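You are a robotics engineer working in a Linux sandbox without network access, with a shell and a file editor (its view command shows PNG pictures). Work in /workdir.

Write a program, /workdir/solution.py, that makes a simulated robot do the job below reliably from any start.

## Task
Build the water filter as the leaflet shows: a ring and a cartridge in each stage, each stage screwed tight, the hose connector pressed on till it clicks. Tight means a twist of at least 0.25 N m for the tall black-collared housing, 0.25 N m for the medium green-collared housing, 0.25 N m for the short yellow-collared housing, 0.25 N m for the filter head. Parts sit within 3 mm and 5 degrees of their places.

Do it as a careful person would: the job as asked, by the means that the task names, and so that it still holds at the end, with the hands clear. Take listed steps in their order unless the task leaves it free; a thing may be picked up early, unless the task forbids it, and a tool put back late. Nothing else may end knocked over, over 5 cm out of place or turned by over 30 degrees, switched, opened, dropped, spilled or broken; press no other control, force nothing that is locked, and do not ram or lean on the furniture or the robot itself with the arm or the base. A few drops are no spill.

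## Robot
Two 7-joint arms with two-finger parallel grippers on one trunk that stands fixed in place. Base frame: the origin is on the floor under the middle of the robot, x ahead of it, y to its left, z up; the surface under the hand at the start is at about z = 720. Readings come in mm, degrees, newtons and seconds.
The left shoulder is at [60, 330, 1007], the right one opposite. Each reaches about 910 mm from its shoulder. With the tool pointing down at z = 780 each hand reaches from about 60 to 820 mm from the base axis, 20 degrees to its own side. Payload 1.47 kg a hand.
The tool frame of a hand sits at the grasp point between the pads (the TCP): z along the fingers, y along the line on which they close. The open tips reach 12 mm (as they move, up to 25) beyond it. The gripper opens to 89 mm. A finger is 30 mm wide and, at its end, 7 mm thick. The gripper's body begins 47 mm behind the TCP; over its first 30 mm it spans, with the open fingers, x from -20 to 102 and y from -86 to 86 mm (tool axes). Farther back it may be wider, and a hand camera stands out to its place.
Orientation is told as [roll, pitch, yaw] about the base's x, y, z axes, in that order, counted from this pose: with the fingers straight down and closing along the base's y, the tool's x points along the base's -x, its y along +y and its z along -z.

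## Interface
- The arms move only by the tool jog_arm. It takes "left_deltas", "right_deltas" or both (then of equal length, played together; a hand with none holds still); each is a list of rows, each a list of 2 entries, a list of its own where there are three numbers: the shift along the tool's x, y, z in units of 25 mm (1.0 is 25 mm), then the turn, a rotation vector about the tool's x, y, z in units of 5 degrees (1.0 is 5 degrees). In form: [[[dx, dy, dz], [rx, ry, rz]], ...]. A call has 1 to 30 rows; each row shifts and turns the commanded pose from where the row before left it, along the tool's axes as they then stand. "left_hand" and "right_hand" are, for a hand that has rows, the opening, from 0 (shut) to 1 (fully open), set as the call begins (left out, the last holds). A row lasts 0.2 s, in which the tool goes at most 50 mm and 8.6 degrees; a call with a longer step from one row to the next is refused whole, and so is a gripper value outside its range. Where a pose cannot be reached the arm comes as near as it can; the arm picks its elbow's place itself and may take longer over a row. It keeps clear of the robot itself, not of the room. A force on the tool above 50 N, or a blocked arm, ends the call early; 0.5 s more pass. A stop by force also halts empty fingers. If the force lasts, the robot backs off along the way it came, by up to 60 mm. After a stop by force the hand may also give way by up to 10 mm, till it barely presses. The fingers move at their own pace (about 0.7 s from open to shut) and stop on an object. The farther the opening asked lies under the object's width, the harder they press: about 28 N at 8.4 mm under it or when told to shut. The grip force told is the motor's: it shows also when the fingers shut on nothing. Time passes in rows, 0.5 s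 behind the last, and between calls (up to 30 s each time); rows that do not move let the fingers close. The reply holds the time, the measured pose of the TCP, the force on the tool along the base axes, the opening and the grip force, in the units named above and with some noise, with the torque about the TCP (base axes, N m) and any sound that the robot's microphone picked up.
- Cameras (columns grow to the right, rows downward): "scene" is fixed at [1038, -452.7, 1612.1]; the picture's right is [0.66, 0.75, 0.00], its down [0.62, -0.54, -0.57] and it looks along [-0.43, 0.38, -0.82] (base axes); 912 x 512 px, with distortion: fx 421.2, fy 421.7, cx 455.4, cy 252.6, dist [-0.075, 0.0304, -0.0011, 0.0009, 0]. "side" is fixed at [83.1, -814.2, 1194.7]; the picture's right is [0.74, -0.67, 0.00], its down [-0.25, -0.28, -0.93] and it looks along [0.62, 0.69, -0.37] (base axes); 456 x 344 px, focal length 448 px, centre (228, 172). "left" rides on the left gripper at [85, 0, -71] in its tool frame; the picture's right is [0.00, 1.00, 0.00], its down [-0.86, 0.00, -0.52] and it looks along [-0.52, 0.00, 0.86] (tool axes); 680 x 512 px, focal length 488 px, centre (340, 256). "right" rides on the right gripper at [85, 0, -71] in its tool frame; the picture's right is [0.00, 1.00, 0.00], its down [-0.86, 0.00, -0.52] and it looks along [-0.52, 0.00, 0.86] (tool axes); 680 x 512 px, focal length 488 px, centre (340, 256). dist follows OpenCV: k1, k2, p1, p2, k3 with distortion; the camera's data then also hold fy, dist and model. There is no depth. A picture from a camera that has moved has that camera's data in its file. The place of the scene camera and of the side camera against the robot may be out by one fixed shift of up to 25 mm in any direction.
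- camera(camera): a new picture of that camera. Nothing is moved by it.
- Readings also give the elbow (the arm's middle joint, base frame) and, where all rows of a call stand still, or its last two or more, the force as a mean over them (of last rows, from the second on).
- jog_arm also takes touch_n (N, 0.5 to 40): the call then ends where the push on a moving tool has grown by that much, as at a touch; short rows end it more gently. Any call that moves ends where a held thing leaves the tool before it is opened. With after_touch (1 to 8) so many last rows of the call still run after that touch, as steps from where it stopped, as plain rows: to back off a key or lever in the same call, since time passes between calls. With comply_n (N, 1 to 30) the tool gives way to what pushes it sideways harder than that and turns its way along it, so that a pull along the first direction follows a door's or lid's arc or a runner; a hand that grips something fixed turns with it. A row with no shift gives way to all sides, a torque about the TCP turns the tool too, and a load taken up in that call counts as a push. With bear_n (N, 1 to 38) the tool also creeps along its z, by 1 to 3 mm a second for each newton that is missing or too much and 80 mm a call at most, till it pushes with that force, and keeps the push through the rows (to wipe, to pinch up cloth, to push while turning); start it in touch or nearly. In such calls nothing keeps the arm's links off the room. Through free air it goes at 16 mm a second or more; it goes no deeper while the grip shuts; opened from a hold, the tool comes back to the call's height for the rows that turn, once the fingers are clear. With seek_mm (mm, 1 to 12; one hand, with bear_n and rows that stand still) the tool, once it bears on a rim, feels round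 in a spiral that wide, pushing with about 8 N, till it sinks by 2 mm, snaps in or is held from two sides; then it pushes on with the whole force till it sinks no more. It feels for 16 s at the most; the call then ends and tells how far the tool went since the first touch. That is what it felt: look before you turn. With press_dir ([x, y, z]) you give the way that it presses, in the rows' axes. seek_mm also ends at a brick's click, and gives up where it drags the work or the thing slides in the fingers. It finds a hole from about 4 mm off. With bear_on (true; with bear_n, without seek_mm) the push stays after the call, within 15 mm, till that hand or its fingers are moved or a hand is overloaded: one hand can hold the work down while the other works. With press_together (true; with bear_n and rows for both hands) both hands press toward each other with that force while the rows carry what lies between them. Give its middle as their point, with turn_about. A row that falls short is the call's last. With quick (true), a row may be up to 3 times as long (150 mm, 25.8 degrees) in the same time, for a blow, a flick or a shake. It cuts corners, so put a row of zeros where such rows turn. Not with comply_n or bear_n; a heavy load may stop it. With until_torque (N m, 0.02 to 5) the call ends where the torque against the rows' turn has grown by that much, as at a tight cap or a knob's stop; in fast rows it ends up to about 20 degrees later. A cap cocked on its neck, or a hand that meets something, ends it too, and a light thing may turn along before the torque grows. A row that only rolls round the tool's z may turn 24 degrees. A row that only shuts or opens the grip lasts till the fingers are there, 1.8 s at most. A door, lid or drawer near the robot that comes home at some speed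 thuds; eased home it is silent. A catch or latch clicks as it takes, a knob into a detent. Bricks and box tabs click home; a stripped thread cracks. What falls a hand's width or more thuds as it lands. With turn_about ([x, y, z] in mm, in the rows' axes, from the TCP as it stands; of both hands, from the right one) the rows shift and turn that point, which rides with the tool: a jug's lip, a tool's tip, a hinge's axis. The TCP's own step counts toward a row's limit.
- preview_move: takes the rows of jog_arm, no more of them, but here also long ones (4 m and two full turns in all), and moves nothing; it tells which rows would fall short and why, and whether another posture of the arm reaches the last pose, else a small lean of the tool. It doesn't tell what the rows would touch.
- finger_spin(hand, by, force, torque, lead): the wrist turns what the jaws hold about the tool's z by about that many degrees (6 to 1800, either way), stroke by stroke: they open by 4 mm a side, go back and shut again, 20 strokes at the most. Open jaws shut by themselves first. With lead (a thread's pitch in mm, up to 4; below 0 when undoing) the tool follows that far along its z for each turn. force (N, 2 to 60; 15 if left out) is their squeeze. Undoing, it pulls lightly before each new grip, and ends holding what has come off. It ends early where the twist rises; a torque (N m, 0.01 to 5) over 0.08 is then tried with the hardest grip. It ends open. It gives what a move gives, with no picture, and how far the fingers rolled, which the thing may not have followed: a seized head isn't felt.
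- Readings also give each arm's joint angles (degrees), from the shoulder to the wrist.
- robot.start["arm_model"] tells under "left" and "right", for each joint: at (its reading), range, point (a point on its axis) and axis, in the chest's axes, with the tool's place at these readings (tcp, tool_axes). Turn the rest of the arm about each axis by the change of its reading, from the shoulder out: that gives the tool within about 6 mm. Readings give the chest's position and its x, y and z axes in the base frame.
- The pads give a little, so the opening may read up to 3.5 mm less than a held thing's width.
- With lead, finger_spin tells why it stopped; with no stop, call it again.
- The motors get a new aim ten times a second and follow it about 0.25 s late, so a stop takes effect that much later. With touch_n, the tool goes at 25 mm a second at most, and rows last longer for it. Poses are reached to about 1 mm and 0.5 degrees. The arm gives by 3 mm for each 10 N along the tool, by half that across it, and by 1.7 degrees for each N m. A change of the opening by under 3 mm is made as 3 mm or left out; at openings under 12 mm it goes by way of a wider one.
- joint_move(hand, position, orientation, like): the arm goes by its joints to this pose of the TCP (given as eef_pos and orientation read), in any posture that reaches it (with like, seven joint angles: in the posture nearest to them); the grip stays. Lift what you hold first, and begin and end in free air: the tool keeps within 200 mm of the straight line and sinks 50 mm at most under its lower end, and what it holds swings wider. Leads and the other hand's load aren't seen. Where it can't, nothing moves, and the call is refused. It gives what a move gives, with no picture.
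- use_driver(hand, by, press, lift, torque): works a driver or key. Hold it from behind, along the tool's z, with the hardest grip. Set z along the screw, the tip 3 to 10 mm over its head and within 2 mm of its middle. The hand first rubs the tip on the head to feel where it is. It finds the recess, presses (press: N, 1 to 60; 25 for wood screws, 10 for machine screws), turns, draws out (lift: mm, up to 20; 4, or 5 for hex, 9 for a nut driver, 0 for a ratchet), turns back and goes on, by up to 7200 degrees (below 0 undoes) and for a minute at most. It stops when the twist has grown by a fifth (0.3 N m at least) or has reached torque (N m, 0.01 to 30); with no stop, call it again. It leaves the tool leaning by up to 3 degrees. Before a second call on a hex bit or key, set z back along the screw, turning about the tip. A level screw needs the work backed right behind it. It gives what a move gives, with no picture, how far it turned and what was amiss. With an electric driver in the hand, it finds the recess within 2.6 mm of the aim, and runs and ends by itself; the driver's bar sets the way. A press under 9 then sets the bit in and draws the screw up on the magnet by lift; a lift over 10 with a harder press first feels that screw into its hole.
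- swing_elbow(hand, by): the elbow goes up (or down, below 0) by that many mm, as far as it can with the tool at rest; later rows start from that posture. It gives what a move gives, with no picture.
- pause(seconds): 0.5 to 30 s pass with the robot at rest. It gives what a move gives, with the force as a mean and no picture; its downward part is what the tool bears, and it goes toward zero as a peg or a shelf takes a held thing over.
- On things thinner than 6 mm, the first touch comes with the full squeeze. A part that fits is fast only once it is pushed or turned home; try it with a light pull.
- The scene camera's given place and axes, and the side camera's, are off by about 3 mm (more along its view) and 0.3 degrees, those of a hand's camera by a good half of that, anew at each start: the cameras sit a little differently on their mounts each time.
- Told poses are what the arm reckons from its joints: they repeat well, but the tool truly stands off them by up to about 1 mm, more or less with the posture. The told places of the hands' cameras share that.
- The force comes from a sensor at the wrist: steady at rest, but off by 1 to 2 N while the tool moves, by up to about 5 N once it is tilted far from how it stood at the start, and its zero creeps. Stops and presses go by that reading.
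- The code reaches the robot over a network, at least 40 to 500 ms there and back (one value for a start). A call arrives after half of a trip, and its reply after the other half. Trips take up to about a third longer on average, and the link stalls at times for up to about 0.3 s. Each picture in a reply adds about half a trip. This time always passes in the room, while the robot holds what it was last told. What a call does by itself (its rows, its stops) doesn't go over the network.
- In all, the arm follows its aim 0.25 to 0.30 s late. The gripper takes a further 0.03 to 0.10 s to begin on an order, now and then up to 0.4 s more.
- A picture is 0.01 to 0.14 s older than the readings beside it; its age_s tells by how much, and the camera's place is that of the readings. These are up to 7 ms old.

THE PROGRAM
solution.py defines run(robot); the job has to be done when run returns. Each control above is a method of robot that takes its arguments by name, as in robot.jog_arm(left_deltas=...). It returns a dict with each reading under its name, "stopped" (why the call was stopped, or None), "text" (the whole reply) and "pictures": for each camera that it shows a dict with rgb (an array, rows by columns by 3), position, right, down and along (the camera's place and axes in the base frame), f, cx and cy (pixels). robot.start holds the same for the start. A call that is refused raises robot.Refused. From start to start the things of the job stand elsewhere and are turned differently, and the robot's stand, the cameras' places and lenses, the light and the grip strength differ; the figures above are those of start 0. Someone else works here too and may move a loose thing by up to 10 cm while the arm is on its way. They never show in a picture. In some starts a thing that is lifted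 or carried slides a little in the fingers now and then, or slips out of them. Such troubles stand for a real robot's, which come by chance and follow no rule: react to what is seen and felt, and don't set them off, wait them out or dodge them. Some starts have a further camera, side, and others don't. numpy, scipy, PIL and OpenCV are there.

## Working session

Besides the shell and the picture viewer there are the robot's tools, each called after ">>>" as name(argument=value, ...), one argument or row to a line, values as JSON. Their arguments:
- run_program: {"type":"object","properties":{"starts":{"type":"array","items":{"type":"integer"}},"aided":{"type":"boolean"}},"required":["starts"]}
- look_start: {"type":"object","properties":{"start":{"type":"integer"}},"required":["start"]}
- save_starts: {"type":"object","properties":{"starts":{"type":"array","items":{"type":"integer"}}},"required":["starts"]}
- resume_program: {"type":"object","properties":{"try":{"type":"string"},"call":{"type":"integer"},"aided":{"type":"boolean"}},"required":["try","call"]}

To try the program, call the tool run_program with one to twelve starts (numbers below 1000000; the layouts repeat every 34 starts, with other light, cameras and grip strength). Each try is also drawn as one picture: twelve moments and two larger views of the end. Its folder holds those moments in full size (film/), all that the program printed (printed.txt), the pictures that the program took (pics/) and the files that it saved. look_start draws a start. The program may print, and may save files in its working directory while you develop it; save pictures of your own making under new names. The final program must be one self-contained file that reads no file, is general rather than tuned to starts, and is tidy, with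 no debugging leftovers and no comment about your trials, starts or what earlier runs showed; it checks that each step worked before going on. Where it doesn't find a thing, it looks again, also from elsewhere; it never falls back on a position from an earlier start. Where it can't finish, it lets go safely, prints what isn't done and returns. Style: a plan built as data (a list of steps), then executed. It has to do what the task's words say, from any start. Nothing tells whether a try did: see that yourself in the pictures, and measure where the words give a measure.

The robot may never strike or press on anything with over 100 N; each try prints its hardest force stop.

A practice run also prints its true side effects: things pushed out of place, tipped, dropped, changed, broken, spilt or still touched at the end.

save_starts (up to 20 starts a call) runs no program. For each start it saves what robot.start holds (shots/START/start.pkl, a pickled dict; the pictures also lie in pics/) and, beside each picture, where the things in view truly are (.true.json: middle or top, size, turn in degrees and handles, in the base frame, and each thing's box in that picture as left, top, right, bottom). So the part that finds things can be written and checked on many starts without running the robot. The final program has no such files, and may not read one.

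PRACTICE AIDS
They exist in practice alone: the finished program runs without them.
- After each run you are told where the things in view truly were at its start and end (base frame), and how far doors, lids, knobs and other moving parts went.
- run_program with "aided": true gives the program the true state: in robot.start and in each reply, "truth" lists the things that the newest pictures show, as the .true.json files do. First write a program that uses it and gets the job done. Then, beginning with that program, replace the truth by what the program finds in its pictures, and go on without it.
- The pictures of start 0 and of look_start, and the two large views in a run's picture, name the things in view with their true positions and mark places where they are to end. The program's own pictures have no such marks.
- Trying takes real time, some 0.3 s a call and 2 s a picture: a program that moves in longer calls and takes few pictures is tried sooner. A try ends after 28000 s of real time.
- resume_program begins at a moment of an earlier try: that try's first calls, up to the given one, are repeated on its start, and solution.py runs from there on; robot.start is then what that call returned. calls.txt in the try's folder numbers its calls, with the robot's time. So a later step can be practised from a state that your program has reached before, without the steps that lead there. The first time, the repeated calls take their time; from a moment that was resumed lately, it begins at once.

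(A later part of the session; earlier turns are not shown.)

```bash
cd /workdir; cat dev/d_arm.py dev/e_room.py
```

```text
# -------------------------------------------------------------------- arms

FULL_OPENING = 89.0
WRIST_TO_TCP, EASY_REACH = 247.0, 715.0
STILL = [[0.0, 0.0, 0.0], [0.0, 0.0, 0.0]]
GIVE = np.array([0.18, 0.18, 0.42])


def tip_reach(opening):
    """How far the finger tips stand beyond the TCP at this opening."""
    return float(np.sqrt(55.0 ** 2 - ((opening - 18.0) / 2) ** 2) - 30.0)


class Link:
    """The robot, with its latest readings and what it has heard."""

    def __init__(self, robot):
        self.robot = robot
        self.readings = robot.start
        self.heard = ""

    def call(self, control, **arguments):
        try:
            self.readings = getattr(self.robot, control)(**arguments)
        except self.robot.Refused as refusal:
            raise Trouble(f"{control} was refused: {refusal}") from refusal
        self.heard += str(self.readings.get("heard") or "")
        return self.readings


class Chain:
    """Kinematics of one arm, for choosing poses that it can reach."""

    def __init__(self, start, side):
        model = start["arm_model"][side]
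        origin, axes = np.array(start["chest position"]), np.array(start["chest axes"])
        self.zero = np.array(model["at"], float)
        self.low, self.high = np.array(model["range"], float).T
        self.points = np.array(model["point"]) @ axes + origin
        self.axes = unit(np.array(model["axis"]) @ axes)
        self.tcp = np.array(model["tcp"]) @ axes + origin
        self.tool = (np.array(model["tool_axes"]) @ axes).T
        self.shoulder = self.points[0]

    def forward(self, joints):
        """The tool's place and axes, and their change per radian of each joint."""
        steps = Rotation.from_rotvec(self.axes * (joints - self.zero)[:, None], degrees=True)
        rot, shift, points, axes = np.eye(3), np.zeros(3), [], []
        for step, point, axis in zip(steps.as_matrix(), self.points, self.axes):
            points.append(rot @ point + shift)
            axes.append(rot @ axis)
            rot = rot @ step
            shift = points[-1] - rot @ point
        tcp = rot @ self.tcp + shift
        return tcp, rot @ self.tool, np.hstack([np.cross(axes, tcp - points) / 300, axes]).T

    def follow(self, joints, pos, rot):
        """Joint angles near the given ones for a pose, the last one unwrapped; or None."""
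        joints = np.array(joints, float)
        low, high = self.low[:6] + [5, 5, 5, 30, 5, 5], self.high[:6] - 5
        for _ in range(40):
            tcp, tool, jacobian = self.forward(joints)
            error = np.r_[(pos - tcp) / 300, np.radians(rotvec(rot @ tool.T))]
            if length(error) < 0.003:
                return joints
            step = np.degrees(jacobian.T @ np.linalg.solve(
                jacobian @ jacobian.T + 1e-3 * np.eye(6), error))
            joints += step * min(1.0, 20 / np.abs(step).max())
            joints[:6] = np.clip(joints[:6], low, high)
        return None

    def posture(self, pos, rot):
        """Joint angles for a pose with the elbow up and room at the wrist; or None."""
        wrist = pos - WRIST_TO_TCP * rot[:, 2] - self.shoulder
        if length(wrist) > EASY_REACH + 45:
            return None
        joints = np.array([bearing(wrist) * np.sign(self.axes[0, 2]), 20, 0, 100, 0, 60, 0], float)
        tool = self.forward(joints)[1]
        joints = self.follow(joints, pos, swing(tool[:, 2], rot[:, 2]) @ tool)
        if joints is None:
            return None
        joints[6] += self.roll_sign * rotvec(self.forward(joints)[1].T @ rot)[2]
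        joints[6] = (joints[6] + 180) % 360 - 180
        return joints if abs(joints[6]) < self.high[6] - 8 else None

    @property
    def roll_sign(self):
        return np.sign(self.axes[6] @ self.tool[:, 2])


class Arm:
    """One arm: its readings and its moves."""

    def __init__(self, link, side):
        self.link, self.side = link, side
        self.sign = 1 if side == "left" else -1
        self.chain = Chain(link.robot.start, side)
        self.camera_error = np.zeros(6)
        self.aim = self.pos, self.rot

    def read(self, name):
        return np.array(self.link.readings[f"{self.side}_{name}"], float)

    @property
    def pos(self):
        return self.read("eef_pos")

    @property
    def rot(self):
        told = Rotation.from_euler("xyz", self.read("orientation"), degrees=True)
        return told.as_matrix() @ FINGERS_DOWN

    @property
    def opening(self):
        return float(self.read("width"))

    @property
    def force(self):
        return self.read("contact_force")

    @property
    def twist(self):
        """The torque against a clockwise turn, seen from above."""
        return float(self.read("ft_torque")[2])

    def outward(self, point):
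        """The bearing of a point from the shoulder."""
        return bearing(point - self.chain.shoulder)

    def facing(self, point, offset=-60.0):
        """Fingers-down axes at a point, with the camera turned by offset from straight outward."""
        return downward(self.outward(point) + offset)

    def drawn_in(self, pos, rot):
        """The place, drawn toward the shoulder as far as it takes to reach it with these axes."""
        wrist = pos - WRIST_TO_TCP * rot[:, 2] - self.chain.shoulder
        spare = np.sqrt(max(EASY_REACH ** 2 - wrist[2] ** 2, 0)) - length(wrist[:2])
        return pos + min(spare, 0) * heading(bearing(wrist))

    def jog(self, rows, opening=None, **options):
        if opening is not None:
            options[f"{self.side}_hand"] = float(np.clip(opening / FULL_OPENING, 0, 1))
        reply = self.link.call("jog_arm", **{f"{self.side}_deltas": rows}, **options)
        if reply["stopped"] or "out of reach" in reply["text"]:
            self.aim = self.pos, self.rot
            return reply
        pos, rot = self.aim
        for shift, twist in np.array(rows):
            pos, rot = pos + 25 * rot @ shift, rot @ turn(twist, 5 * length(twist))
        self.aim = pos, rot
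        return reply

    def grip(self, opening):
        self.jog([STILL] * 3, opening)

    def line(self, pos, rot, step, spin):
        """Poses along a straight line, rolling the way round that the wrist has room for."""
        pos0, rot0 = self.aim
        lean = rotvec(swing(rot0[:, 2], rot[:, 2]))
        roll = rotvec((turn(lean, length(lean)) @ rot0).T @ rot)[2]

        def poses(count):
            return [(pos0 + (pos - pos0) * t, turn(lean, length(lean) * t) @ rot0 @ turn(UP, roll * t))
                    for t in np.linspace(0, 1, count + 1)[1:]]

        if abs(roll) + length(lean) > 10:
            joints = self.read("joint angles")
            for pose in poses(6):
                reached = self.chain.follow(joints, *pose)
                joints = joints if reached is None else reached
            if abs(joints[6]) > 178:
                roll -= 360 * np.sign(joints[6]) * self.chain.roll_sign
        turning = np.hypot(roll, length(lean))
        return poses(int(np.ceil(max(length(pos - pos0) / step, turning / spin, 1))))

    def can_follow(self, poses):
        """Whether the joints have room for a path from the present posture."""
        joints = self.read("joint angles")
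        for pose in poses:
            joints = self.chain.follow(joints, *pose)
            if joints is None or abs(joints[6]) > 166:
                return False
        return True

    def follow(self, poses, opening=None, touch=None):
        """Takes the commanded pose through the poses. Returns whether a touch ended that."""
        rows = [[(r0.T @ (p1 - p0) / 25).tolist(), (rotvec(r0.T @ r1) / 5).tolist()]
                for (p0, r0), (p1, r1) in zip([self.aim] + poses, poses)] + [STILL] * 2
        options = {"touch_n": touch} if touch else {}
        for first in range(0, len(rows), 30):
            stopped = self.jog(rows[first:first + 30], opening, **options)["stopped"]
            if stopped and touch:
                self.jog([STILL] * 3)
                return True
            if stopped:
                raise Trouble(f"the {self.side} arm was stopped: {stopped}")
        return False

    def shift(self, pos, rot=None, step=35.0, spin=8.0, **options):
        return self.follow(self.line(pos, self.aim[1] if rot is None else rot, step, spin), **options)

    def reach(self, pos, rot, within=3.0):
        """Corrects what is left of a move, to within so many mm and degrees."""
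        for tries_left in (2, 1, 0):
            miss = max(length(self.pos - pos), length(rotvec(self.rot.T @ rot)))
            if miss > within and tries_left:
                self.aim = self.pos, self.rot
                self.shift(pos, rot)
        if miss > max(within, 3.0):
            raise Trouble(f"the {self.side} arm fell short of {np.round(pos)}")

    def move(self, pos, rot, within=3.0, **options):
        """Goes straight through free air to a pose."""
        self.shift(pos, rot, **options)
        self.reach(pos, rot, within)

    def bear(self, force):
        """Pushes into what the tool touches, or gives way to it, till the force on it reads so."""
        for _ in range(6):
            if length(self.force - force) > 2.0:
                self.shift(self.aim[0] + np.clip((self.force - force) * GIVE, -8, 8), step=3.0)

    def wrist_room(self, way):
        """How far the hand can roll clockwise (way 1) or back (way -1)."""
        return 168 - way * self.chain.roll_sign * self.read("joint angles")[6]

    def roll(self, degrees, step, pitch=0.0, press=0.0, **options):
        """Rolls the hand clockwise along a thread, while it is commanded deeper by press."""
        count = int(np.ceil(abs(degrees) / step))
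        rows = [[[0.0, 0.0, pitch * degrees / 360 / count / 25], [0.0, 0.0, degrees / count / 5]]] * count
        into, out = ([[0.0, 0.0, way * press / 25], [0.0, 0.0, 0.0]] for way in (1, -1))
        return self.jog([into] + rows + [out] if press else rows + [STILL] * 2, **options)["stopped"]

    def repose(self, pos, rot):
        """Goes to a pose by the joints, ending with the elbow up."""
        joints = self.chain.posture(pos, rot)
        if joints is None:
            raise Trouble(f"the {self.side} arm cannot reach {np.round(pos)}")
        told = Rotation.from_matrix(rot @ FINGERS_DOWN).as_euler("xyz", degrees=True)
        self.link.call("joint_move", hand=self.side, position=pos.tolist(),
                       orientation=told.tolist(), like=joints.tolist())
        self.aim = pos, rot


# ------------------------------------------------------- room and planning

FOOT_BULK = Shape("foot", ((0, 14, 0, 96), (14, 48, 0, 64), (48, 52, 0, 27.5), (52, 65, 0, 21.2)))
RAILS = Shape("rails", ((-8, 0, 0, 42),))
RING_OFFSET = 22.2
BOARD_TOP, RIM_TOP = TABLE + 10, TABLE + 17.5
BACKDROP = np.radians(36)


def bulk(part):
    """The part with all that sticks out of it."""
    return replace(part, shape=FOOT_BULK) if part.shape is FOOT else part


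def box_points(low, high, spacing):
    counts = np.ceil(np.subtract(high, low) / spacing).astype(int) + 1
    indices = np.indices(counts).reshape(3, -1).T
    indices = indices[((indices == 0) | (indices == counts - 1)).any(1)]
    return low + indices / (counts - 1) * np.subtract(high, low)


@lru_cache
def hand_points(opening):
    """Points on the fingers, and points on the rest of the hand, in the tool frame."""
    span = max(opening / 2 + 42, 62)
    fingers = [box_points(low, high, 8) for low, high in finger_boxes(opening)]
    rest = [box_points([-20, -span, -110], [20, span, -47], 14),
            box_points([20, -55, -110], [102, 55, -47], 14),
            box_points([-48, -60, -290], [48, 60, -110], 24)]
    for side in (-1, 1):
        corners = [[-18, side * (opening / 2 + 8), -47], [18, side * (opening / 2 + 30), -20]]
        rest.append(box_points(*np.sort(corners, 0), 12))
    return np.vstack(fingers), np.vstack(rest)


@dataclass(frozen=True, eq=False)
class Grasp:
    """A pose of the tool, the width of what it holds there, and how wide it opens for that."""

    pos: np.ndarray
    rot: np.ndarray
    width: float
    opening: float
    from_above: bool = False
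    cost: float = 0.0


class Room:
    """What stands on the table, and where that leaves room for the hands.

    The strip in front of the parts is bare. Beside and behind them unknown things may stand.
    """

    def __init__(self, parts):
        self.loose, self.stack, self.misses = list(parts), [], []
        self.rails = [Part(RAILS, part.base) for part in parts if part.shape is RING]
        centres = np.array([part.centre for part in parts if part.shape is not CONNECTOR])
        self.front = min(part.centre[0] for part in parts) - 55
        self.sides = centres[:, 1].min() - 90, centres[:, 1].max() + 90
        self.back = max(self.depth(part) for part in parts)
        self.outposts = [part.centre[:2] for part in parts if part.shape is CONNECTOR]

    @staticmethod
    def depth(part):
        """Where the foot of a board would be that leans back and just touches the part."""
        x, _, z = part.outside(bulk(part).shape.hull).T
        return (x - (z - TABLE) * np.tan(BACKDROP)).max()

    @property
    def skyline(self):
        """The height of the tallest loose part."""
        return max([part.outside(part.shape.hull)[:, 2].max() for part in self.loose] + [RIM_TOP])

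    def others(self, part):
        return [other for other in self.loose + self.stack if other is not part]

    def update(self, old, new):
        self.loose = [part for part in self.loose if part is not old] + ([new] if new else [])
        if new:
            self.back = max(self.back, self.depth(new))
        if new and not self.sides[0] + 70 < new.centre[1] < self.sides[1] - 70:
            self.outposts.append(new.centre[:2])

    def gap(self, points, skip=None):
        """How far the points stay from the known things."""
        low, high = points.min(0) - 130, points.max(0) + 130
        return min([bulk(part).gap(points) for part in self.loose + self.stack + self.rails
                    if part is not skip and (low < part.base).all() and (part.base < high).all()] + [50.0])

    def margin(self, points):
        """How far the points stay from where unknown things may stand."""
        x, y, z = points.T
        aside = np.min([np.maximum(self.sides[0] - y, y - self.sides[1])]
                       + [np.hypot(x - u, y - v) - 90 for u, v in self.outposts], axis=0)
        beyond = np.maximum(x - self.back, aside)
        return np.maximum((z - TABLE) * np.sin(BACKDROP) - beyond * np.cos(BACKDROP), z - TABLE - 220).min()

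    def headroom(self, points, top=RIM_TOP):
        """How far the points stay above the table, and above the board and the tray."""
        return (points[:, 2] - np.where(points[:, 0] < self.front, TABLE, top)).min()

    def risk(self, pos, rot, opening, part):
        """A cost for having the open hand round a part in this pose; infinite if it would hit."""
        fingers, rest = (points @ rot.T + pos for points in hand_points(round(opening)))
        floor, height = fingers[:, 2].min() - part.lowest, self.headroom(rest)
        if floor < (-1 if part.shape is RING else 2) or height < 6:
            return np.inf
        near = 50.0 if part.shape is RING else self.gap(fingers, part)
        wide = min(self.gap(rest, part), bulk(part).gap(rest))
        margins = self.margin(fingers), self.margin(rest)
        if near < 1.0 or wide < 4 or min(margins) < -25:
            return np.inf
        misses = sum(length(pos - miss.pos) < 8 and length(rotvec(rot.T @ miss.rot)) < 15
                     for miss in self.misses)
        lacks = (6 - near, 15 - wide, 15 - height, 1 - margins[0], 2 - margins[1], misses,
                 min(2 - self.headroom(fingers), 3), -self.headroom(fingers, BOARD_TOP))
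        return float(np.maximum(lacks, 0) @ (0.3, 0.1, 0.1, 0.4, 0.25, 1.5, 0.3, 0.25))

    def spots(self, arm, near):
        """Bare places in front, the nearest to a point first."""
        xs = np.arange(self.front - 45, max(self.front - 130, 360), -35)
        ys = np.arange(self.sides[0] + 90, self.sides[1] - 70, 30)
        spots = [np.array([x, y, TABLE]) for x, y in product(xs, ys)]
        spots = [spot for spot in spots if self.gap(circle(30, 8, 12) + spot) > 25
                 and 330 < length(at_height(arm.chain.shoulder, TABLE) - spot) < 600]
        return sorted(spots, key=lambda spot: length(spot - near))


def strain(arm, pos, rot):
    """A cost for the arm's posture at a pose; infinite if that is out of reach."""
    joints = arm.chain.posture(pos + 12 * heading(arm.outward(pos)), rot)
    if joints is None or abs(joints[6]) > 160:
        return np.inf
    _, _, _, elbow, forearm, wrist, roll = joints
    return (abs(forearm) / 150 + max(abs(wrist - 70) - 35, 0) / 40 + max(20 - wrist, 0) / 8
            + max(elbow - 145, 0) / 10 + abs(roll + 120 * arm.chain.roll_sign) / 400)


def top_grasps(part):
    """Grasps along the part's axis. A ring is taken by its wall."""
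    height, width = part.shape.hold
    axis = part.axis if part.tilt > 8 else UP
    for yaw, side, slack in product(range(0, 360, 10), (1, -1), (16, 9)):
        rot = swing(UP, axis) @ downward(yaw)
        pos = part.at(height) + axis * tip_reach(width)
        if part.shape is RING and slack < 10:
            yield Grasp(pos + side * (RING_OFFSET + 0.6) * rot[:, 1], rot, width, width + slack, True)
        elif part.shape is not RING and side > 0:
            yield Grasp(pos, rot, width, width + slack, True, (16 - slack) / 14)


def side_grasps(part, rot):
    """Grasps with the given tool axes that close across the part, or on its two ends."""
    shape = part.shape
    if abs(rot[:, 1] @ part.axis) > 0.9:
        for x, depth in product((0, -8, 8), (3, 7)):
            pos = part.centre - rot @ [x, 0, tip_reach(shape.height) - depth]
            yield Grasp(pos, rot, shape.height, shape.height + 11, cost=1.5 - depth / 14)
        return
    heights = np.arange(0.5, shape.height)
    radii = np.array([max((r for low, high, _, r in shape.sizes if low < z < high), default=0) for z in heights])
    for radius in {round(r) for r in radii if 10 < r < 30}:
        zone = np.abs(radii - radius) < 1.1
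        width = 2 * radii[zone].max()
        closed = hand_points(round(width + 2))[0]
        for height, x, depth in product(np.percentile(heights[zone], (20, 50, 80)), (0, -9, 9), (3.5, 8)):
            pos = part.at(height) - rot @ [x, 0, tip_reach(width) - depth]
            sideways, _, deep = ((part.at(heights[:, None]) - pos) @ rot).T
            between = (np.abs(sideways) < 15) & (deep < tip_reach(width))
            touching = heights[zone & (np.abs(sideways) < 14) & (deep < tip_reach(width) - 2)]
            if (len(touching) >= 6 and radii[between].max() <= width / 2
                    and bulk(part).gap(closed @ rot.T + pos) > 0):
                lever = abs(touching.mean() - 0.5 * shape.height) * np.sin(np.radians(part.tilt))
                cost = max(16 - len(touching), 0) / 8 + (8 - depth) / 10 + lever / 30
                yield Grasp(pos, rot, width, width + 12, cost=cost)


def side_axes(part):
    """Tool axes from which the part might be taken other than along its axis."""
    approaches = [-UP] + [turn(heading(yaw), lean) @ -UP
                          for lean, yaw in product((10, 20, 30, 40, 55), range(0, 360, 15))]
    if 45 < part.tilt < 135:
        approaches += [turn(np.cross(UP, part.axis), -lean) @ -part.axis for lean in (30, 35, 40, 50, 55, 60, 90)]
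    for z in approaches:
        if 8 < angle(z, part.axis) < 172:
            pairs = [(unit(np.cross(part.axis, z)), z)]
            if part.shape.height < 52 and abs(z @ part.axis) < 0.1:
                pairs.append((part.axis, unit(z - (z @ part.axis) * part.axis)))
            for (y, along), sign in product(pairs, (1, -1)):
                yield np.column_stack([np.cross(sign * y, along), sign * y, along])


def turned(part, grasp, axis):
    """The held part and the tool's pose when the part rests at the origin with that axis."""
    held, rot = part.seen_from(grasp.pos, grasp.rot), swing(part.axis, axis) @ grasp.rot
    goal = resting(part.shape, axis, TABLE)
    goal = replace(goal, base=at_height(goal.base, TABLE)) if part.shape is FOOT else goal
    return goal, goal.base - rot @ held.base, rot


def landing_risk(part, grasp, axis):
    """A cost for how near the hand comes to the table when it sets the part down with that axis."""
    _, pos, rot = turned(part, grasp, axis)
    fingers, rest = ((points @ rot[2]).min() + pos[2] - TABLE for points in hand_points(round(grasp.opening)))
    if fingers < 1.5 or rest < 8 or angle(rot[:, 2], -UP) > 62:
        return np.inf
    return max(18 - rest, 0) / 8 + (part.shape in CARTRIDGES and fingers < SOCKET + 2)


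def best_top_grasp(room, arm, part):
    options = [replace(grasp, cost=grasp.cost + room.risk(grasp.pos, grasp.rot, grasp.opening, part))
               for grasp in top_grasps(part)]
    best = None
    for grasp in sorted(options, key=lambda grasp: grasp.cost):
        if grasp.cost < (best.cost if best else np.inf):
            cost = (grasp.cost + strain(arm, grasp.pos - 40 * grasp.rot[:, 2], grasp.rot)
                    + length(rotvec(arm.rot.T @ grasp.rot)) / 200)
            if cost < (best.cost if best else np.inf):
                best = replace(grasp, cost=cost)
    return best


def best_side_grasp(room, arm, part, goal_axis):
    """The best grasp after which the part can be set down with goal_axis(tool axes) as its axis."""
    best, limit = None, 12.0
    options = [(angle(rot[:, 2], -UP) / 25 + length(rotvec(arm.rot.T @ rot)) / 300, rot) for rot in side_axes(part)]
    for cost, rot in sorted(options, key=lambda option: option[0]):
        landing = swing(part.axis, goal_axis(rot)) @ rot[:, 2]
        if cost > limit or angle(landing, -UP) > 62:
            continue
        cost += strain(arm, part.centre - 25 * rot[:, 2], rot)
        for grasp in side_grasps(part, rot) if cost < limit else ():
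            total = cost + grasp.cost + landing_risk(part, grasp, goal_axis(rot))
            if total < limit:
                total += room.risk(grasp.pos, rot, grasp.opening, part)
            if total < limit:
                best, limit = replace(grasp, cost=total), total
    return best


def uprighting_cost(room, arm, part):
    """A cost for taking a lying part from its top's side, to stand it up."""
    y = unit(np.cross(UP, part.axis))
    rot = turn(y, 30) @ downward(bearing(-part.axis))
    risk = room.risk(part.centre - 22 * rot[:, 2], rot, 2 * part.shape.radius + 12, part)
    return min(risk + strain(arm, part.centre - 110 * rot[:, 2], rot), 20)


def landings(room, arm, part, grasp, axis, spots):
    """Ways to set the grasped part down, best first: the part there, and the tool's pose."""
    goal, pos, rot = turned(part, grasp, axis)
    options = []
    for (rank, spot), yaw in product(enumerate(spots), range(-180, 180, 20)):
        spin, shift = turn(UP, yaw), at_height(spot, 0)
        placed, pose = goal.moved(shift, spin), (shift + spin @ pos, spin @ rot)
        cost = rank / 12 + abs(yaw) / 300 + room.risk(*pose, grasp.opening, placed)
        if cost < np.inf:
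            cost += strain(arm, *pose) + (uprighting_cost(room, arm, placed) if placed.tilt > 45 else 0)
            options.append((cost, placed, *pose))
    return [option[1:] for option in sorted(options, key=lambda option: option[0]) if option[0] < np.inf]


def choose_grasp(room, arm, part):
    """A grasp of the part, and the axis with which to set it down if that grasp won't do for fitting it; or None."""
    if part.tilt < 40 and (grasp := best_top_grasp(room, arm, part)):
        return grasp, UP
    if part.shape is not RING:
        if part.tilt < 135 and (grasp := best_side_grasp(room, arm, part, lambda rot: UP)):
            if part.tilt < 45 or grasp.cost < 5.5 or part.centre[0] < room.front:
                return grasp, UP

        def level(rot):
            return unit(at_height(part.axis if part.tilt < 135 else -rot[:, 2], 0))

        if part.tilt > 45 and (grasp := best_side_grasp(room, arm, part, level)):
            return grasp, level(grasp.rot)
    return None
```

```bash
cd /workdir; cat dev/f_hands.py
```

```text
# ------------------------------------------------- looking, taking, leaving

PARTS_AREA, WHOLE_TABLE = ((470, 900), (-440, 500)), ((260, 950), (-560, 600))
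SURVEY_HEIGHT = 1070.0
IDENTIFIED, ALIGNED = 0.28, 0.42


def around(point, reach):
    return tuple((middle - reach, middle + reach) for middle in point[:2])


def centred(held):
    """A part in the tool frame, as the closing fingers square it up between them."""
    return replace(held, base=held.base * [1, 0, 1], axis=unit(held.axis * [1, 0, 1]))


class Worker:
    """Finds the parts, takes them up and sets them down, with one arm at a time."""

    def __init__(self, robot):
        self.link = Link(robot)
        self.arms = Arm(self.link, "left"), Arm(self.link, "right")
        self.room = self.grasp = self.held = None
        self.surveys = 0

    # ---- moving about

    @staticmethod
    def rest_pose(arm):
        pos = np.array([370.0, 400.0 * arm.sign, 1020.0])
        return pos, arm.facing(pos)

    def park(self):
        """Takes the arm to its side, and brings its elbow back up if that has wandered."""
        arm, pose = self.arm, self.rest_pose(self.arm)
        try:
            self.travel(*pose, 8.0)
        except Trouble:
            arm.shift(at_height(arm.pos, max(arm.pos[2], SURVEY_HEIGHT)), arm.rot)
            arm.repose(*pose)
        log("  park", arm.read("joint angles") - arm.chain.posture(*pose))  # DBG
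        if np.abs(arm.read("joint angles") - arm.chain.posture(*pose)).max() > 20:
            arm.repose(*pose)

    def use(self, arm):
        """Goes on with this arm, after taking the other one out of its way."""
        if arm is not self.arm:
            self.park()
            self.arm = arm

    def raised(self, pos, rot, floor):
        """The lowest place over pos where the hand and its load are clear of things and of the floor."""
        cloud = np.vstack(hand_points(round(self.arm.opening)))[::2]
        if self.held:
            cloud = np.vstack([cloud, self.held.outside(bulk(self.held).shape.hull)])
        cloud = cloud @ rot.T + pos
        rise = max(floor + 10 - cloud[:, 2].min(), 0)
        while self.room.gap(cloud + rise * UP) < 12 or self.room.margin(cloud + rise * UP) < 0:
            rise += 6
        return pos + rise * UP

    def travel(self, pos, rot, within=3.0, opening=None, floor=None):
        """Goes to a pose, over whatever stands on the way."""
        arm = self.arm
        poses = [arm.aim] + arm.line(pos, rot, 30.0, 8.0)
        height = 0.0
        if self.room:
            floor = floor or self.room.skyline
            places = [(place, self.raised(place, axes, floor)) for place, axes in poses[1:-1]]
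            height = max((high[2] for low, high in places if high[2] > low[2]), default=0.0)

        def climb(place, axes):
            steps = int(np.ceil(max(height - place[2], 0) / 25))
            return [(at_height(place, z), axes) for z in np.linspace(place[2], height, steps + 1)]

        over = [(at_height(place, max(place[2], height)), axes) for place, axes in poses]
        path = climb(*poses[0])[1:] + over + climb(pos, rot)[:0:-1]
        arm.follow([(arm.drawn_in(*pose), pose[1]) for pose in path] + [(pos, rot)], opening)
        arm.reach(pos, rot, within)

    # ---- looking

    def picture(self):
        arm = self.arm
        reply = self.link.robot.camera(camera=arm.side)
        note(reply, arm)  # DBG
        return Picture(reply["pictures"][arm.side], arm.pos, arm.rot, arm.opening, arm.camera_error)

    def view(self, pos, rot, opening=None):
        """A picture from a pose, or from as near to it as is free and in reach."""
        for _ in range(2):
            pos = self.raised(self.arm.drawn_in(pos, rot), rot, self.room.skyline)
        self.travel(pos, rot, 8.0, opening)
        return self.picture()

    def views(self, pos, rot, opening=None):
        """Two pictures of what the fingers would reach in a pose: from aside, then from behind."""
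        aside = min((pos + rot @ [0, y, -95] for y in (55, -55)),
                    key=lambda place: length(place - self.arm.chain.shoulder))
        return [self.view(aside, rot, opening), self.view(pos - 70 * rot[:, 2], rot)]

    def survey(self):
        """Looks over the table for all parts that are not built in; each time from other places."""
        rows = ((500.0, 340.0), (590.0, 400.0))[self.surveys % 2] if self.surveys else (540.0,)
        pictures = []
        for arm in sorted(self.arms, key=lambda arm: arm is not self.arm):
            self.use(arm)
            for x, y in product(rows, (0.0, 150.0, 300.0)):
                pos = np.array([x, 30 + arm.sign * (70 + y), SURVEY_HEIGHT])
                self.travel(pos, arm.facing(pos, 20 * arm.sign), 8.0, FULL_OPENING)
                pictures.append(self.picture())
        stack, shapes = self.room.stack if self.room else [], list(KIT)
        for part in stack:
            shapes.remove(part.shape)
        parts = identify(shapes, pictures, WHOLE_TABLE if self.surveys else PARTS_AREA, stack)
        self.surveys += 1
        log("survey", len(parts), "of", len(shapes), *[brief(p) for p in parts if p.score < 0.5 or p.tilt > 10 or off(p) > 5])  # DBG
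        if self.room:
            self.room.loose = parts
        elif len(parts) > len(shapes) / 2:
            self.room = Room(parts)
        else:
            raise Trouble("the parts are not to be seen")

    def find(self, shape):
        """The nearest loose part of a shape."""
        if not self.room or all(part.shape is not shape for part in self.room.loose):
            self.survey()
        parts = [part for part in self.room.loose if part.shape is shape]
        if not parts:
            raise Trouble(f"the {shape.name} is not to be seen")
        return min(parts, key=lambda part: length(part.centre[:2]))

    def recognise(self, part, pictures, known_as=None):
        """A part as all the pictures show it near its supposed place, or None."""
        others = [other for other in self.room.others(known_as or part)
                  if length(other.centre - part.centre) < 130]
        seen = align(part, pictures, FREE, 6.0, others)
        if seen.score < 0.72:
            seen = likeliest([seen] + [align(guess, pictures, FREE, 10.0, others) for guess in leanings(part)])
        scores = [align(seen, [picture], LEVEL, 0.8, others).score for picture in pictures]
        log("  seen", brief(seen), "%.2f %.2f" % tuple(scores), "moved %.1f" % length(seen.centre - part.centre))  # DBG
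        return seen if seen.score > ALIGNED + 0.08 and min(scores) > ALIGNED else None

    def search(self, part):
        """Looks round the place where a part was supposed to be, and notes where it is."""
        pictures = []
        for y in (-50, 50):
            pos = at_height(part.centre, TABLE + 240) + turn(UP, self.arm.outward(part.centre)) @ [-65, y, 0]
            pictures.append(self.view(pos, self.arm.facing(pos, -35), FULL_OPENING))
        found = identify([part.shape], pictures, around(part.centre, 150), self.room.others(part))
        log("  search", *[brief(p) for p in found])  # DBG
        self.room.update(part, found[0] if found and found[0].score > IDENTIFIED else None)

    # ---- taking

    @property
    def holding(self):
        return self.held is not None and self.arm.opening > self.grasp.width - 5

    def plan_grasp(self, part):
        """Goes on with an arm that can take the part and returns its grasp; else with the nearer one."""
        arms = sorted(self.arms, key=lambda arm: length(part.centre - arm.chain.shoulder))
        for arm in arms:
            if choice := choose_grasp(self.room, arm, part):
                self.use(arm)
                return choice[0]
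        self.use(arms[0])
        return None

    def approach(self, shape):
        """Brings the open fingers just short of a part. Returns the part, the grasp and its axis."""
        for _ in range(4):
            supposed = self.find(shape)
            grasp = self.plan_grasp(supposed)
            part = grasp and self.recognise(supposed, self.views(grasp.pos, grasp.rot, grasp.opening))
            if not part:
                self.search(supposed)
                continue
            self.room.update(supposed, part)
            if not (choice := choose_grasp(self.room, self.arm, part)):
                continue
            grasp, axis = choice
            log("  grasp", self.arm.side, "top" if grasp.from_above else "side", "cost %.1f lean %.0f w %.0f" % (grasp.cost, angle(grasp.rot[:, 2], -UP), grasp.width), axis)  # DBG
            self.travel(self.raised(grasp.pos - 60 * grasp.rot[:, 2], grasp.rot, TABLE), grasp.rot, opening=grasp.opening)
            self.arm.move(grasp.pos - 28 * grasp.rot[:, 2], grasp.rot, 0.5, step=15.0)
            last = align(part, [self.picture()], LEVEL, 3.0, self.room.others(part))
            log("  last", brief(last), "moved %.1f" % length(last.centre - part.centre))  # DBG
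            if last.score > ALIGNED and length(last.centre - part.centre) < 2.5:
                return part, grasp, axis
            self.arm.shift(grasp.pos - 70 * grasp.rot[:, 2])
        raise Trouble(f"the fingers can't be brought to the {shape.name}")

    def straddle(self, part, grasp):
        """Takes the open fingers down round a part, narrowing them if one lands on a rim beside it."""
        arm, along = self.arm, grasp.rot[:, 2]
        goal = grasp.pos + 0.5 * along * (part.shape is RING)
        if not arm.shift(goal - 5 * along, step=3.0, touch=4.0):
            arm.shift(goal, step=1.0, touch=3.0)
        if 2.0 < (grasp.pos - arm.pos) @ along < 8.0 and part.shape is not RING:
            log("  narrowing, short %.1f" % ((grasp.pos - arm.pos) @ along))  # DBG
            arm.shift(arm.aim[0] - 2 * along, opening=grasp.width + 4)
            arm.shift(goal, grasp.rot, step=1.0, touch=3.0)
        if (grasp.pos - arm.pos) @ along > 2.5:
            log("  short %.1f" % ((grasp.pos - arm.pos) @ along))  # DBG
            self.room.misses.append(grasp)
            raise Trouble(f"the fingers met something on their way to the {part.shape.name}")

    def take(self, shape):
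        """Picks a part up. Returns the axis with which it can be set down."""
        part, grasp, axis = self.approach(shape)
        arm = self.arm
        self.straddle(part, grasp)
        arm.grip(grasp.width - 10)
        log("  grip w %.1f of %.1f short %.1f" % (arm.opening, grasp.width, (grasp.pos - arm.pos) @ grasp.rot[:, 2]), arm.force)  # DBG
        if not -4.5 < arm.opening - grasp.width < 3.0:
            arm.grip(grasp.opening)
            self.room.misses.append(grasp)
            raise Trouble(f"the fingers did not close on the {shape.name}")
        held = part.seen_from(arm.pos, arm.rot)
        if shape is not RING and abs(held.axis[1]) < 0.5:
            held = centred(held)
        self.grasp, self.held = grasp, held
        self.room.update(part, None)
        arm.shift(arm.aim[0] + 28 * UP, step=7.0)
        self.check_hold(self.picture())
        return axis

    def check_hold(self, picture):
        """Notes how the part sits in the fingers, where it may have slid or swung."""
        shape = self.held.shape
        if not self.holding:
            raise Trouble(f"the {shape.name} has slipped out of the fingers")
        expected = self.held.moved(picture.pos, picture.rot)
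        seen = align(expected, [picture], FREE, 3.0)
        if seen.score < 0.62:
            pads = np.array([0.0, 0.0, 16.0])
            guesses = [self.held.moved(pads - turn([0, 1, 0], lean) @ pads, turn([0, 1, 0], lean))
                       for lean in (0, -12, 12, -25, 25)]
            fits = [align(guess.moved(picture.pos - slide * UP, picture.rot), [picture], FREE, 5.0)
                    for guess, slide in product(guesses, (0, 6))]
            seen = likeliest([seen] + fits)
        log("  hold", brief(seen), "exp", brief(expected), "d", picture.rot.T @ (seen.centre - expected.centre), "ang %.1f" % angle(seen.axis, expected.axis))  # DBG
        if seen.score < ALIGNED:
            raise Trouble(f"the {shape.name} is not to be seen in the fingers")
        self.held = seen.seen_from(picture.pos, picture.rot)

    def fetch(self, shape):
        """Takes a part from above, after standing it up in front if it can't be taken so where it is."""
        for _ in range(5):
            if self.holding and self.grasp.from_above:
                return
            axis = self.take(shape)
            if not self.grasp.from_above:
                self.set_down(axis)
        raise Trouble(f"the {shape.name} could not be stood up")

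    # ---- leaving

    def pose_for(self, goal, rot):
        """The tool's pose, with axes near rot, that puts the held part at the goal."""
        if goal.shape is not RING:
            rot = swing(rot @ self.held.axis, goal.axis) @ rot
        return goal.base - rot @ self.held.base, rot

    def height_over(self, goal):
        """How far the held part is above the goal."""
        if not self.holding:
            raise Trouble(f"the {goal.shape.name} has slipped out of the fingers")
        return self.held.moved(self.arm.pos, self.arm.rot).centre[2] - goal.centre[2]

    def lower(self, goal, rot, beyond, slow=12.0):
        """Lowers the held part, slowly at the end, till it touches or is beyond the goal."""
        arm = self.arm
        pos, rot = self.pose_for(goal, rot)
        if not arm.shift(pos + slow * UP, rot, step=4.0, touch=4.0):
            arm.reach(pos + slow * UP, rot, 0.3)
            arm.shift(pos - beyond * UP, rot, step=1.5, touch=5.0)
        log("  lower", arm.pos - pos, "F", arm.force)  # DBG

    def let_go(self):
        """Opens the fingers and draws them back. The part counts as loose. Returns it."""
        arm = self.arm
        part, self.held = self.held.moved(arm.pos, arm.rot), None
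        self.room.update(None, part)
        arm.grip(self.grasp.opening)
        arm.shift(arm.aim[0] - 45 * arm.rot[:, 2], step=12.0)
        return part

    def set_down(self, axis, spots=None):
        """Sets the held part down on the table with that axis, on one of the spots or in front."""
        arm, room = self.arm, self.room
        part = self.held.moved(arm.pos, arm.rot)
        grasp = replace(self.grasp, pos=arm.pos, rot=arm.rot)
        options = landings(room, arm, part, grasp, axis, spots or room.spots(arm, part.centre)[:24])
        if not options:
            raise Trouble(f"there is no place to set the {part.shape.name} down")
        goal, pos, rot = next((option for option in options[:30] if
                               arm.can_follow(arm.line(option[1] + 70 * UP, option[2], 40.0, 12.0))), options[0])
        log("  set down at", goal.centre, goal.axis, "lean %.0f" % angle(rot[:, 2], -UP))  # DBG
        self.travel(pos + 26 * UP, rot, floor=RIM_TOP if part.shape is FOOT else None)
        self.check_hold(self.picture())
        self.lower(goal, rot, 14.0)
        if self.height_over(goal) > 6:
            raise Trouble(f"something is in the way of the {part.shape.name}")
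        return self.let_go()
```

```bash
cd /workdir; cat dev/g_plan.py dev/z_dbg.py build.py
```

```text
# ---------------------------------------------------------------- building

TIGHT, TIGHT_ENOUGH = 0.5, 0.38
HARDEST_PRESS = 46.0
# Heights on the head: where the connector sits, and where the spigot ends.
SPIGOT_FOOT, SPIGOT_TOP = 29.0, HEAD.height


def tower(parts):
    """Parts that stand on one axis, as one part."""
    shape = parts[0].shape
    for part in parts[1:]:
        shape = shape.topped(part.shape, part.base[2] - parts[0].base[2])
    return Part(shape, parts[0].base)


class Builder(Worker):
    """The steps of the leaflet."""

    @property
    def crown(self):
        """The uppermost body of the filter, and the ring and the cartridge on it."""
        stack = self.room.stack
        return stack[max(i for i, part in enumerate(stack) if part.shape not in (RING, *CARTRIDGES)):]

    def seat(self, shape):
        """Where a part belongs on the filter as far as it is built."""
        body = self.crown[0]
        if shape is CONNECTOR:
            return Part(shape, body.at(SPIGOT_FOOT))
        depth = SHOULDER if shape is RING else SOCKET if shape in CARTRIDGES else THREAD_START
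        return Part(shape, body.top - depth * UP)

    def track(self, pictures, others=()):
        """Notes where the pictures show the filter. Returns whether they show it."""
        crown = tower(self.crown)
        seen = align(crown, pictures, LEVEL, 5.0, others)
        log("  track %.2f" % seen.score, (seen.base - crown.base)[:2], brief(replace(self.crown[0], base=seen.base)))  # DBG
        if seen.score > ALIGNED:
            self.room.stack = [part.moved(seen.base - crown.base, np.eye(3)) for part in self.room.stack]
        return seen.score > ALIGNED

    def search_filter(self):
        """Looks from farther off for the filter, when it is not where it stood."""
        whole, pictures = tower(self.room.stack), []
        rot = self.arm.facing(whole.base)
        for y in (-90, 90):
            pictures.append(self.view(whole.top + rot @ [-30, y, -170], rot))
        stance = replace(whole, base=whole.base * UP)
        fits = [fit(guess, pictures, LEVEL, 5.0) for guess in sweep([stance], pictures, around(whole.base, 140), 6)]
        seen = likeliest([stance] + fits)
        log("  search filter %.2f" % seen.score, seen.base)  # DBG
        if seen.score < 0.75 * IDENTIFIED:
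            raise Trouble("the filter is not to be seen")
        self.room.stack = [part.moved(seen.base - whole.base, np.eye(3)) for part in self.room.stack]

    def hover(self, shape):
        """Carries the held part over its seat, seeing both in one picture. Returns the tool's axes."""
        arm = self.arm
        for _ in range(3):
            top = tower(self.room.stack).top
            rot = arm.facing(top)
            pos, rot = self.pose_for(Part(shape, top + 16 * UP), rot)
            picture = self.view(pos + rot @ [-40, 0, 0], rot)
            self.check_hold(picture)
            if self.track([picture], [self.held.moved(picture.pos, picture.rot)]):
                pos, rot = self.pose_for(self.seat(shape), rot)
                arm.move(at_height(pos, arm.aim[0][2]), rot, 1.5, step=12.0)
                return rot
            self.search_filter()
        raise Trouble("the filter is not to be seen from near by")

    def insert(self, shape, rim):
        """Lowers the held part past a rim that stands so high over its seat, feeling round if it catches."""
        arm, rot = self.arm, self.hover(shape)
        free, past = arm.force, max(rim - 5, 2.5)
        for aside in (np.zeros(3), *(1.2 * heading(yaw) for yaw in (0, 180, 90, 270))):
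            goal = self.seat(shape).moved(aside, np.eye(3))
            self.lower(goal, rot, 5.0, max(rim + 4, 10))
            if self.height_over(goal) > past:
                arm.bear(free + 8 * UP)
                arm.bear(free)
                log("  eased %.1f" % self.height_over(goal))  # DBG
            if self.height_over(goal) <= past:
                return
        raise Trouble(f"the {shape.name} caught on the rim")

    def examine(self, part):
        """Looks at a part just left on the filter. Builds it in if it is seated, else returns it as seen."""
        top = at_height(self.crown[0].base, max(part.top[2], self.crown[0].top[2]))
        pictures = self.views(top, self.arm.facing(top), 60.0)
        seen = self.recognise(self.seat(part.shape), pictures, part) or self.recognise(part, pictures)
        self.track(pictures, [seen or part])
        seat = self.seat(part.shape)
        log("  seat off", seen and seen.centre - seat.centre)  # DBG
        if seen and length((seen.centre - seat.centre) * [1, 1, 0.8]) < 2.6 and seen.tilt < 4.5:
            self.room.update(part, None)
            self.room.stack.append(seat)
            self.track(pictures)
            return None
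        self.room.update(part, seen or part)
        return seen or part

    # ---- the steps

    def set_out(self, shape):
        """Moves the foot to the bare strip in front, where both arms reach it from above."""
        foot = self.find(shape)
        spot = np.array([np.clip(self.room.front - 95, 380, 470), np.clip(foot.base[1], -20, 70), TABLE])
        if length(foot.base - spot) > 40:
            self.take(shape)
            foot = self.set_down(UP, [spot])
        self.room.update(foot, None)
        self.room.stack = [Part(shape, at_height(foot.base, TABLE))]

    def calibrate(self, shape):
        """Learns how each camera sits on its hand, by looking at the foot from all round."""
        for arm in sorted(self.arms, key=lambda arm: arm is not self.arm):
            self.use(arm)
            foot = self.room.stack[0]
            pictures = [self.view(foot.top + height * UP, arm.facing(foot.top, offset), FULL_OPENING)
                        for offset, height in ((-40, 60), (-110, 140), (175, 60), (105, 140), (35, 60))]
            if not self.track(pictures[-1:]):
                self.search_filter()
                raise Trouble(f"the {shape.name} has moved")
            arm.camera_error = mount_error(self.room.stack[0], pictures)
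            log("  camera", arm.camera_error)  # DBG
            self.track(pictures)

    def lay(self, shape):
        """Drops a ring round the uppermost neck, and pushes it down if it hangs there."""
        if self.room.stack[-1].shape is shape:
            return
        self.fetch(shape)
        arm, rot = self.arm, self.hover(shape)
        self.lower(Part(shape, self.crown[0].top + 1.0 * UP), rot, 0.0)
        self.grasp = replace(self.grasp, opening=16.0)
        astray = self.examine(self.let_go())
        for _ in range(2):
            if astray and length((astray.base - self.crown[0].base)[:2]) < 4.5:
                opening = 47.0
                pos = self.seat(shape).top + tip_reach(opening) * UP
                rot = min((downward(bearing(astray.axis) + side) for side in (90, -90)),
                          key=lambda rot: strain(arm, pos, rot))
                self.travel(pos + 22 * UP, rot, 0.5, opening)
                arm.shift(pos, step=1.5, touch=5.0)
                arm.shift(pos + 60 * UP, step=12.0)
                astray = self.examine(astray)
        if astray:
            raise Trouble("the ring does not lie on its shoulder")

    def put(self, shape):
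        """Sets a cartridge into the uppermost socket, or a collar onto the uppermost neck."""
        if self.room.stack[-1].shape is shape:
            return
        self.fetch(shape)
        self.insert(shape, SOCKET if shape in CARTRIDGES else THREAD_START)
        if self.examine(self.let_go()):
            raise Trouble(f"the {shape.name} does not sit in its place")

    def tighten(self, press):
        """Turns the gripped part slowly while pressing the filter down. Returns the twist that it takes."""
        arm, twists = self.arm, [0.0]
        free_force, free_twist = arm.force, arm.twist
        arm.grip(0.0)
        while arm.wrist_room(1) > 30 and twists[-1] < 0.12:
            arm.bear(free_force + press * UP)
            stopped = arm.roll(min(arm.wrist_room(1) - 25, 84), 3.0, PITCH, until_torque=0.12)
            arm.bear(free_force + press * UP)
            log("    slow J7 %.1f z %.1f twist %.2f" % (arm.read("joint angles")[6], arm.pos[2], arm.twist - free_twist), arm.force, bool(stopped))  # DBG
            for count in range(16 if stopped else 0):
                arm.roll(min(max((TIGHT - twists[-1]) * 6, 1 + count / 3), 2.5), 1.0)
                twists.append(arm.twist - free_twist)
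                if min(twists[-2:]) > TIGHT - 0.08 or twists[-1] > TIGHT + 0.1 or count > 2 and twists[-1] < 0.12:
                    break
        log("    twists", " ".join("%.2f" % t for t in twists), arm.force, "z %.1f" % arm.pos[2])  # DBG
        arm.bear(free_force)
        return max(map(min, twists, twists[1:] + twists[-1:]))

    def look_down_on(self, part):
        """The uppermost part as it is seen from above."""
        top = part.top
        pictures = self.views(top, self.arm.facing(top), 60.0)
        seen = self.recognise(part, pictures, self.room.stack[-1])
        if not seen or seen.tilt > 5:
            self.search_filter()
            raise Trouble(f"the {part.shape.name} is not where it was")
        return seen

    def screw(self, shape):
        """Screws the uppermost part down, stroke by stroke, and checks that it went all the way."""
        arm, (height, width) = self.arm, shape.hold
        part, travel = self.room.stack[-1], THREAD_END - THREAD_START
        seen = self.look_down_on(part)
        log("  yaws", yaws())  # DBG
        down = np.clip(part.base[2] - seen.base[2] - 2, 0, travel)
        pos = at_height(seen.top, part.base[2] - down + height + tip_reach(width))
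        lowest = part.base[2] - travel + height + tip_reach(width) - 3
        self.travel(pos + 35 * UP, arm.facing(pos), 0.5, width + 9)
        if arm.shift(pos + UP, step=4.0, touch=4.0):
            raise Trouble(f"the fingers met the {shape.name} too early")
        quick, twist = (0 if down > 1 else 3), 0.0
        for _ in range(7):
            arm.roll(8 - arm.wrist_room(-1), 23.0)
            arm.reach(pos, downward(bearing(-arm.rot[:, 0])), 0.4)
            if quick:
                arm.grip(0.0)
                stopped = arm.roll(min(arm.wrist_room(1), 330), 11.8, PITCH, 5.0, until_torque=0.2)
                quick = 0 if stopped else quick - 1
                log("    quick J7 %.1f z %.1f w %.1f twist %.2f" % (arm.read("joint angles")[6], arm.pos[2], arm.opening, arm.twist), arm.force, bool(stopped))  # DBG
            else:
                arm.shift(at_height(pos, lowest), step=1.5, touch=4.0)
                twist = self.tighten(12.0 if shape is HEAD else 20.0)
            if abs(arm.opening - width) > 4:
                raise Trouble(f"the fingers lost the {shape.name}")
            pos = at_height(pos, arm.pos[2] + 0.5)
            arm.grip(width + 9)
            arm.shift(pos)
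            if twist > TIGHT_ENOUGH:
                break
        arm.shift(pos + 45 * UP, step=12.0)
        home = replace(part, base=part.base - travel * UP)
        seen = self.look_down_on(home)
        log("  screwed twist %.2f" % twist, seen.base - home.base, yaws())  # DBG
        if twist < TIGHT_ENOUGH or seen.base[2] - home.base[2] > 3.0:
            raise Trouble(f"the {shape.name} is not screwed down tight")
        self.room.stack[-1] = home

    def press(self, shape):
        """Presses the connector onto the spigot till it clicks."""
        self.fetch(shape)
        arm = self.arm
        free, self.link.heard = arm.force, ""
        self.insert(shape, SPIGOT_TOP - SPIGOT_FOOT)
        for _ in range(30):
            push = arm.force - free
            if "snap" in self.link.heard or push[2] > HARDEST_PRESS:
                break
            step = np.clip((HARDEST_PRESS - push[2]) / 4, 1.0, 3.0)
            arm.shift(arm.aim[0] + at_height(push * GIVE, -step), step=1.5)
            log("    press %.1f" % self.height_over(self.seat(shape)), arm.force - free, self.link.heard)  # DBG
        arm.bear(free)
        if "snap" not in self.link.heard and self.height_over(self.seat(shape)) > 1.5:
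            raise Trouble(f"the {shape.name} did not click")
        if self.examine(self.let_go()):
            raise Trouble(f"the {shape.name} does not sit in its place")

    # ---- troubles

    def get_ready(self):
        for arm in self.arms:
            arm.repose(*self.rest_pose(arm))

    def recover(self, keep):
        """Frees the hand after a trouble. With keep, a part held from above stays in it."""
        arm = self.arm
        arm.jog([STILL] * 3)
        if self.holding:
            arm.shift(arm.aim[0] + 25 * UP, step=8.0)
            if not (keep and self.grasp.from_above and self.held.shape is not FOOT):
                self.set_down(UP)
        elif self.held:
            lost, self.held = self.held.moved(arm.pos, arm.rot), None
            arm.shift(arm.aim[0] + 30 * UP, step=12.0)
            self.room.update(None, lost)
            if self.room.stack and length((lost.base - self.crown[0].base)[:2]) < 20:
                self.examine(lost)
            else:
                self.search(lost)
        else:
            if arm.read("finger_force") > 5:
                arm.grip(arm.opening + 12)
            arm.shift(arm.aim[0] - 50 * arm.rot[:, 2], step=12.0)


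def stage(cartridge, cover):
    return [(Builder.lay, RING), (Builder.put, cartridge), (Builder.put, cover), (Builder.screw, cover)]


PLAN = [
    (Builder.set_out, FOOT),
    (Builder.calibrate, FOOT),
    *stage(CARBON, TALL),
    *stage(ZEOLITE, MEDIUM),
    *stage(FELT, SHORT),
    *stage(MESH, HEAD),
    (Builder.press, CONNECTOR),
]


def attempt(builder, action, shape):
    """Tries a step a few times. Returns whether it worked."""
    for keep in (True, True, False, True, False):
        try:
            log("STEP", action.__name__, shape.name)  # DBG
            action(builder, shape)
            return True
        except Trouble as trouble:
            print(f"{action.__name__} {shape.name}: {trouble}")
        try:
            builder.recover(keep)
        except Trouble as trouble:
            print(f"while recovering: {trouble}")
    return False


def run(robot):
    builder = Builder(robot)
    start_log(builder)  # DBG
    builder.get_ready()
    left = list(PLAN)
    while left and attempt(builder, *left[0]):
        left.pop(0)
    builder.park()
    if left:
        print("Not done:", ", ".join(f"{action.__name__} {shape.name}" for action, shape in left))
    else:
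        print("The filter is built.")
    end_log()  # DBG


import pickle, time
np.set_printoptions(precision=1, suppress=True, linewidth=200)
DBG = {"truth": [], "pics": [], "lines": []}
NAMES = {'filter foot': FOOT, 'tall black-collared housing': TALL, 'medium green-collared housing': MEDIUM, 'short yellow-collared housing': SHORT, 'filter head': HEAD, 'sealing ring': RING, 'carbon cartridge': CARBON, 'zeolite cartridge': ZEOLITE, 'felt cartridge': FELT, 'mesh cartridge': MESH, 'hose connector': CONNECTOR}
def start_log(builder):
    DBG["b"] = builder; DBG["n"] = 0
    call = builder.link.call
    def counted(control, **a):
        DBG["n"] += 1
        r = call(control, **a)
        x = extras(r)
        if x and not (a.get("touch_n") or a.get("until_torque")) or "sound" in x or "heard" in x: log("   !", control, x)
        return r
    builder.link.call = counted
def extras(r):
    x = {k: v for k, v in r.items() if k not in ('text', 'pictures', 'truth', 'chest position', 'chest axes', 'time_s') and not k.startswith(('left_', 'right_', 'stopped in')) and 'allow' not in k and v is not None}
    return str(x)[:260] if x else ''
def note(reply, arm):
    DBG["n"] += 1
    DBG["truth"] = reply.get("truth") or []
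    p = {k: v for k, v in reply["pictures"][arm.side].items() if k != "rgb"}
    b = DBG["b"]
    pack = lambda q: q and (q.shape.name, q.base, q.axis)
    p.update(n=DBG["n"], side=arm.side, pos=arm.pos, rot=arm.rot, opening=arm.opening, error=arm.camera_error, truth=DBG["truth"], held=pack(b.held),
             loose=[pack(q) for q in b.room.loose] if b.room else [], stack=[pack(q) for q in b.room.stack] if b.room else [])
    DBG["pics"].append(p)
def true_of(part):
    ts = [t for t in DBG["truth"] if NAMES.get(t["name"]) is part.shape]
    return min(ts, key=lambda t: length(t["centre"] - part.centre)) if ts else None
def off(part):
    t = true_of(part)
    return length(part.centre - t["centre"]) if t else 0
def brief(part):
    t = true_of(part)
    s = "%s %s t%.0f s%.2f" % (part.shape.name[:4], part.centre.round().astype(int), part.tilt, part.score)
    return s + (" err%s T%.0f" % (part.centre - t["centre"], t["tilt"]) if t else "")
def log(*a):
    DBG["lines"].append(" ".join(["%4d %4.0f" % (DBG["n"], DBG["b"].link.readings["time_s"])] + [str(x) for x in a]))
    print(DBG["lines"][-1])
def end_log():
    pickle.dump(DBG["pics"], open("data.pkl", "wb"))
    print(" " * 2500)
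def yaws():
    return [(t["name"][:4], t["yaw"]) for t in DBG["truth"] if NAMES.get(t["name"]) in (FOOT, TALL, MEDIUM, SHORT, HEAD) and length((t["centre"] - DBG["b"].room.stack[0].base)[:2]) < 10]
import glob,sys
final='final' in sys.argv
src=''.join(open(f).read() for f in sorted(glob.glob('/workdir/dev/[a-g]_*.py')))
if final: src=''.join(l for l in src.splitlines(True) if not l.rstrip().endswith('# DBG'))
else: src+=open('/workdir/dev/z_dbg.py').read()
compile(src,'s','exec'); open('/workdir/solution.py','w').write(src); print(len(src.splitlines()),'lines')
```

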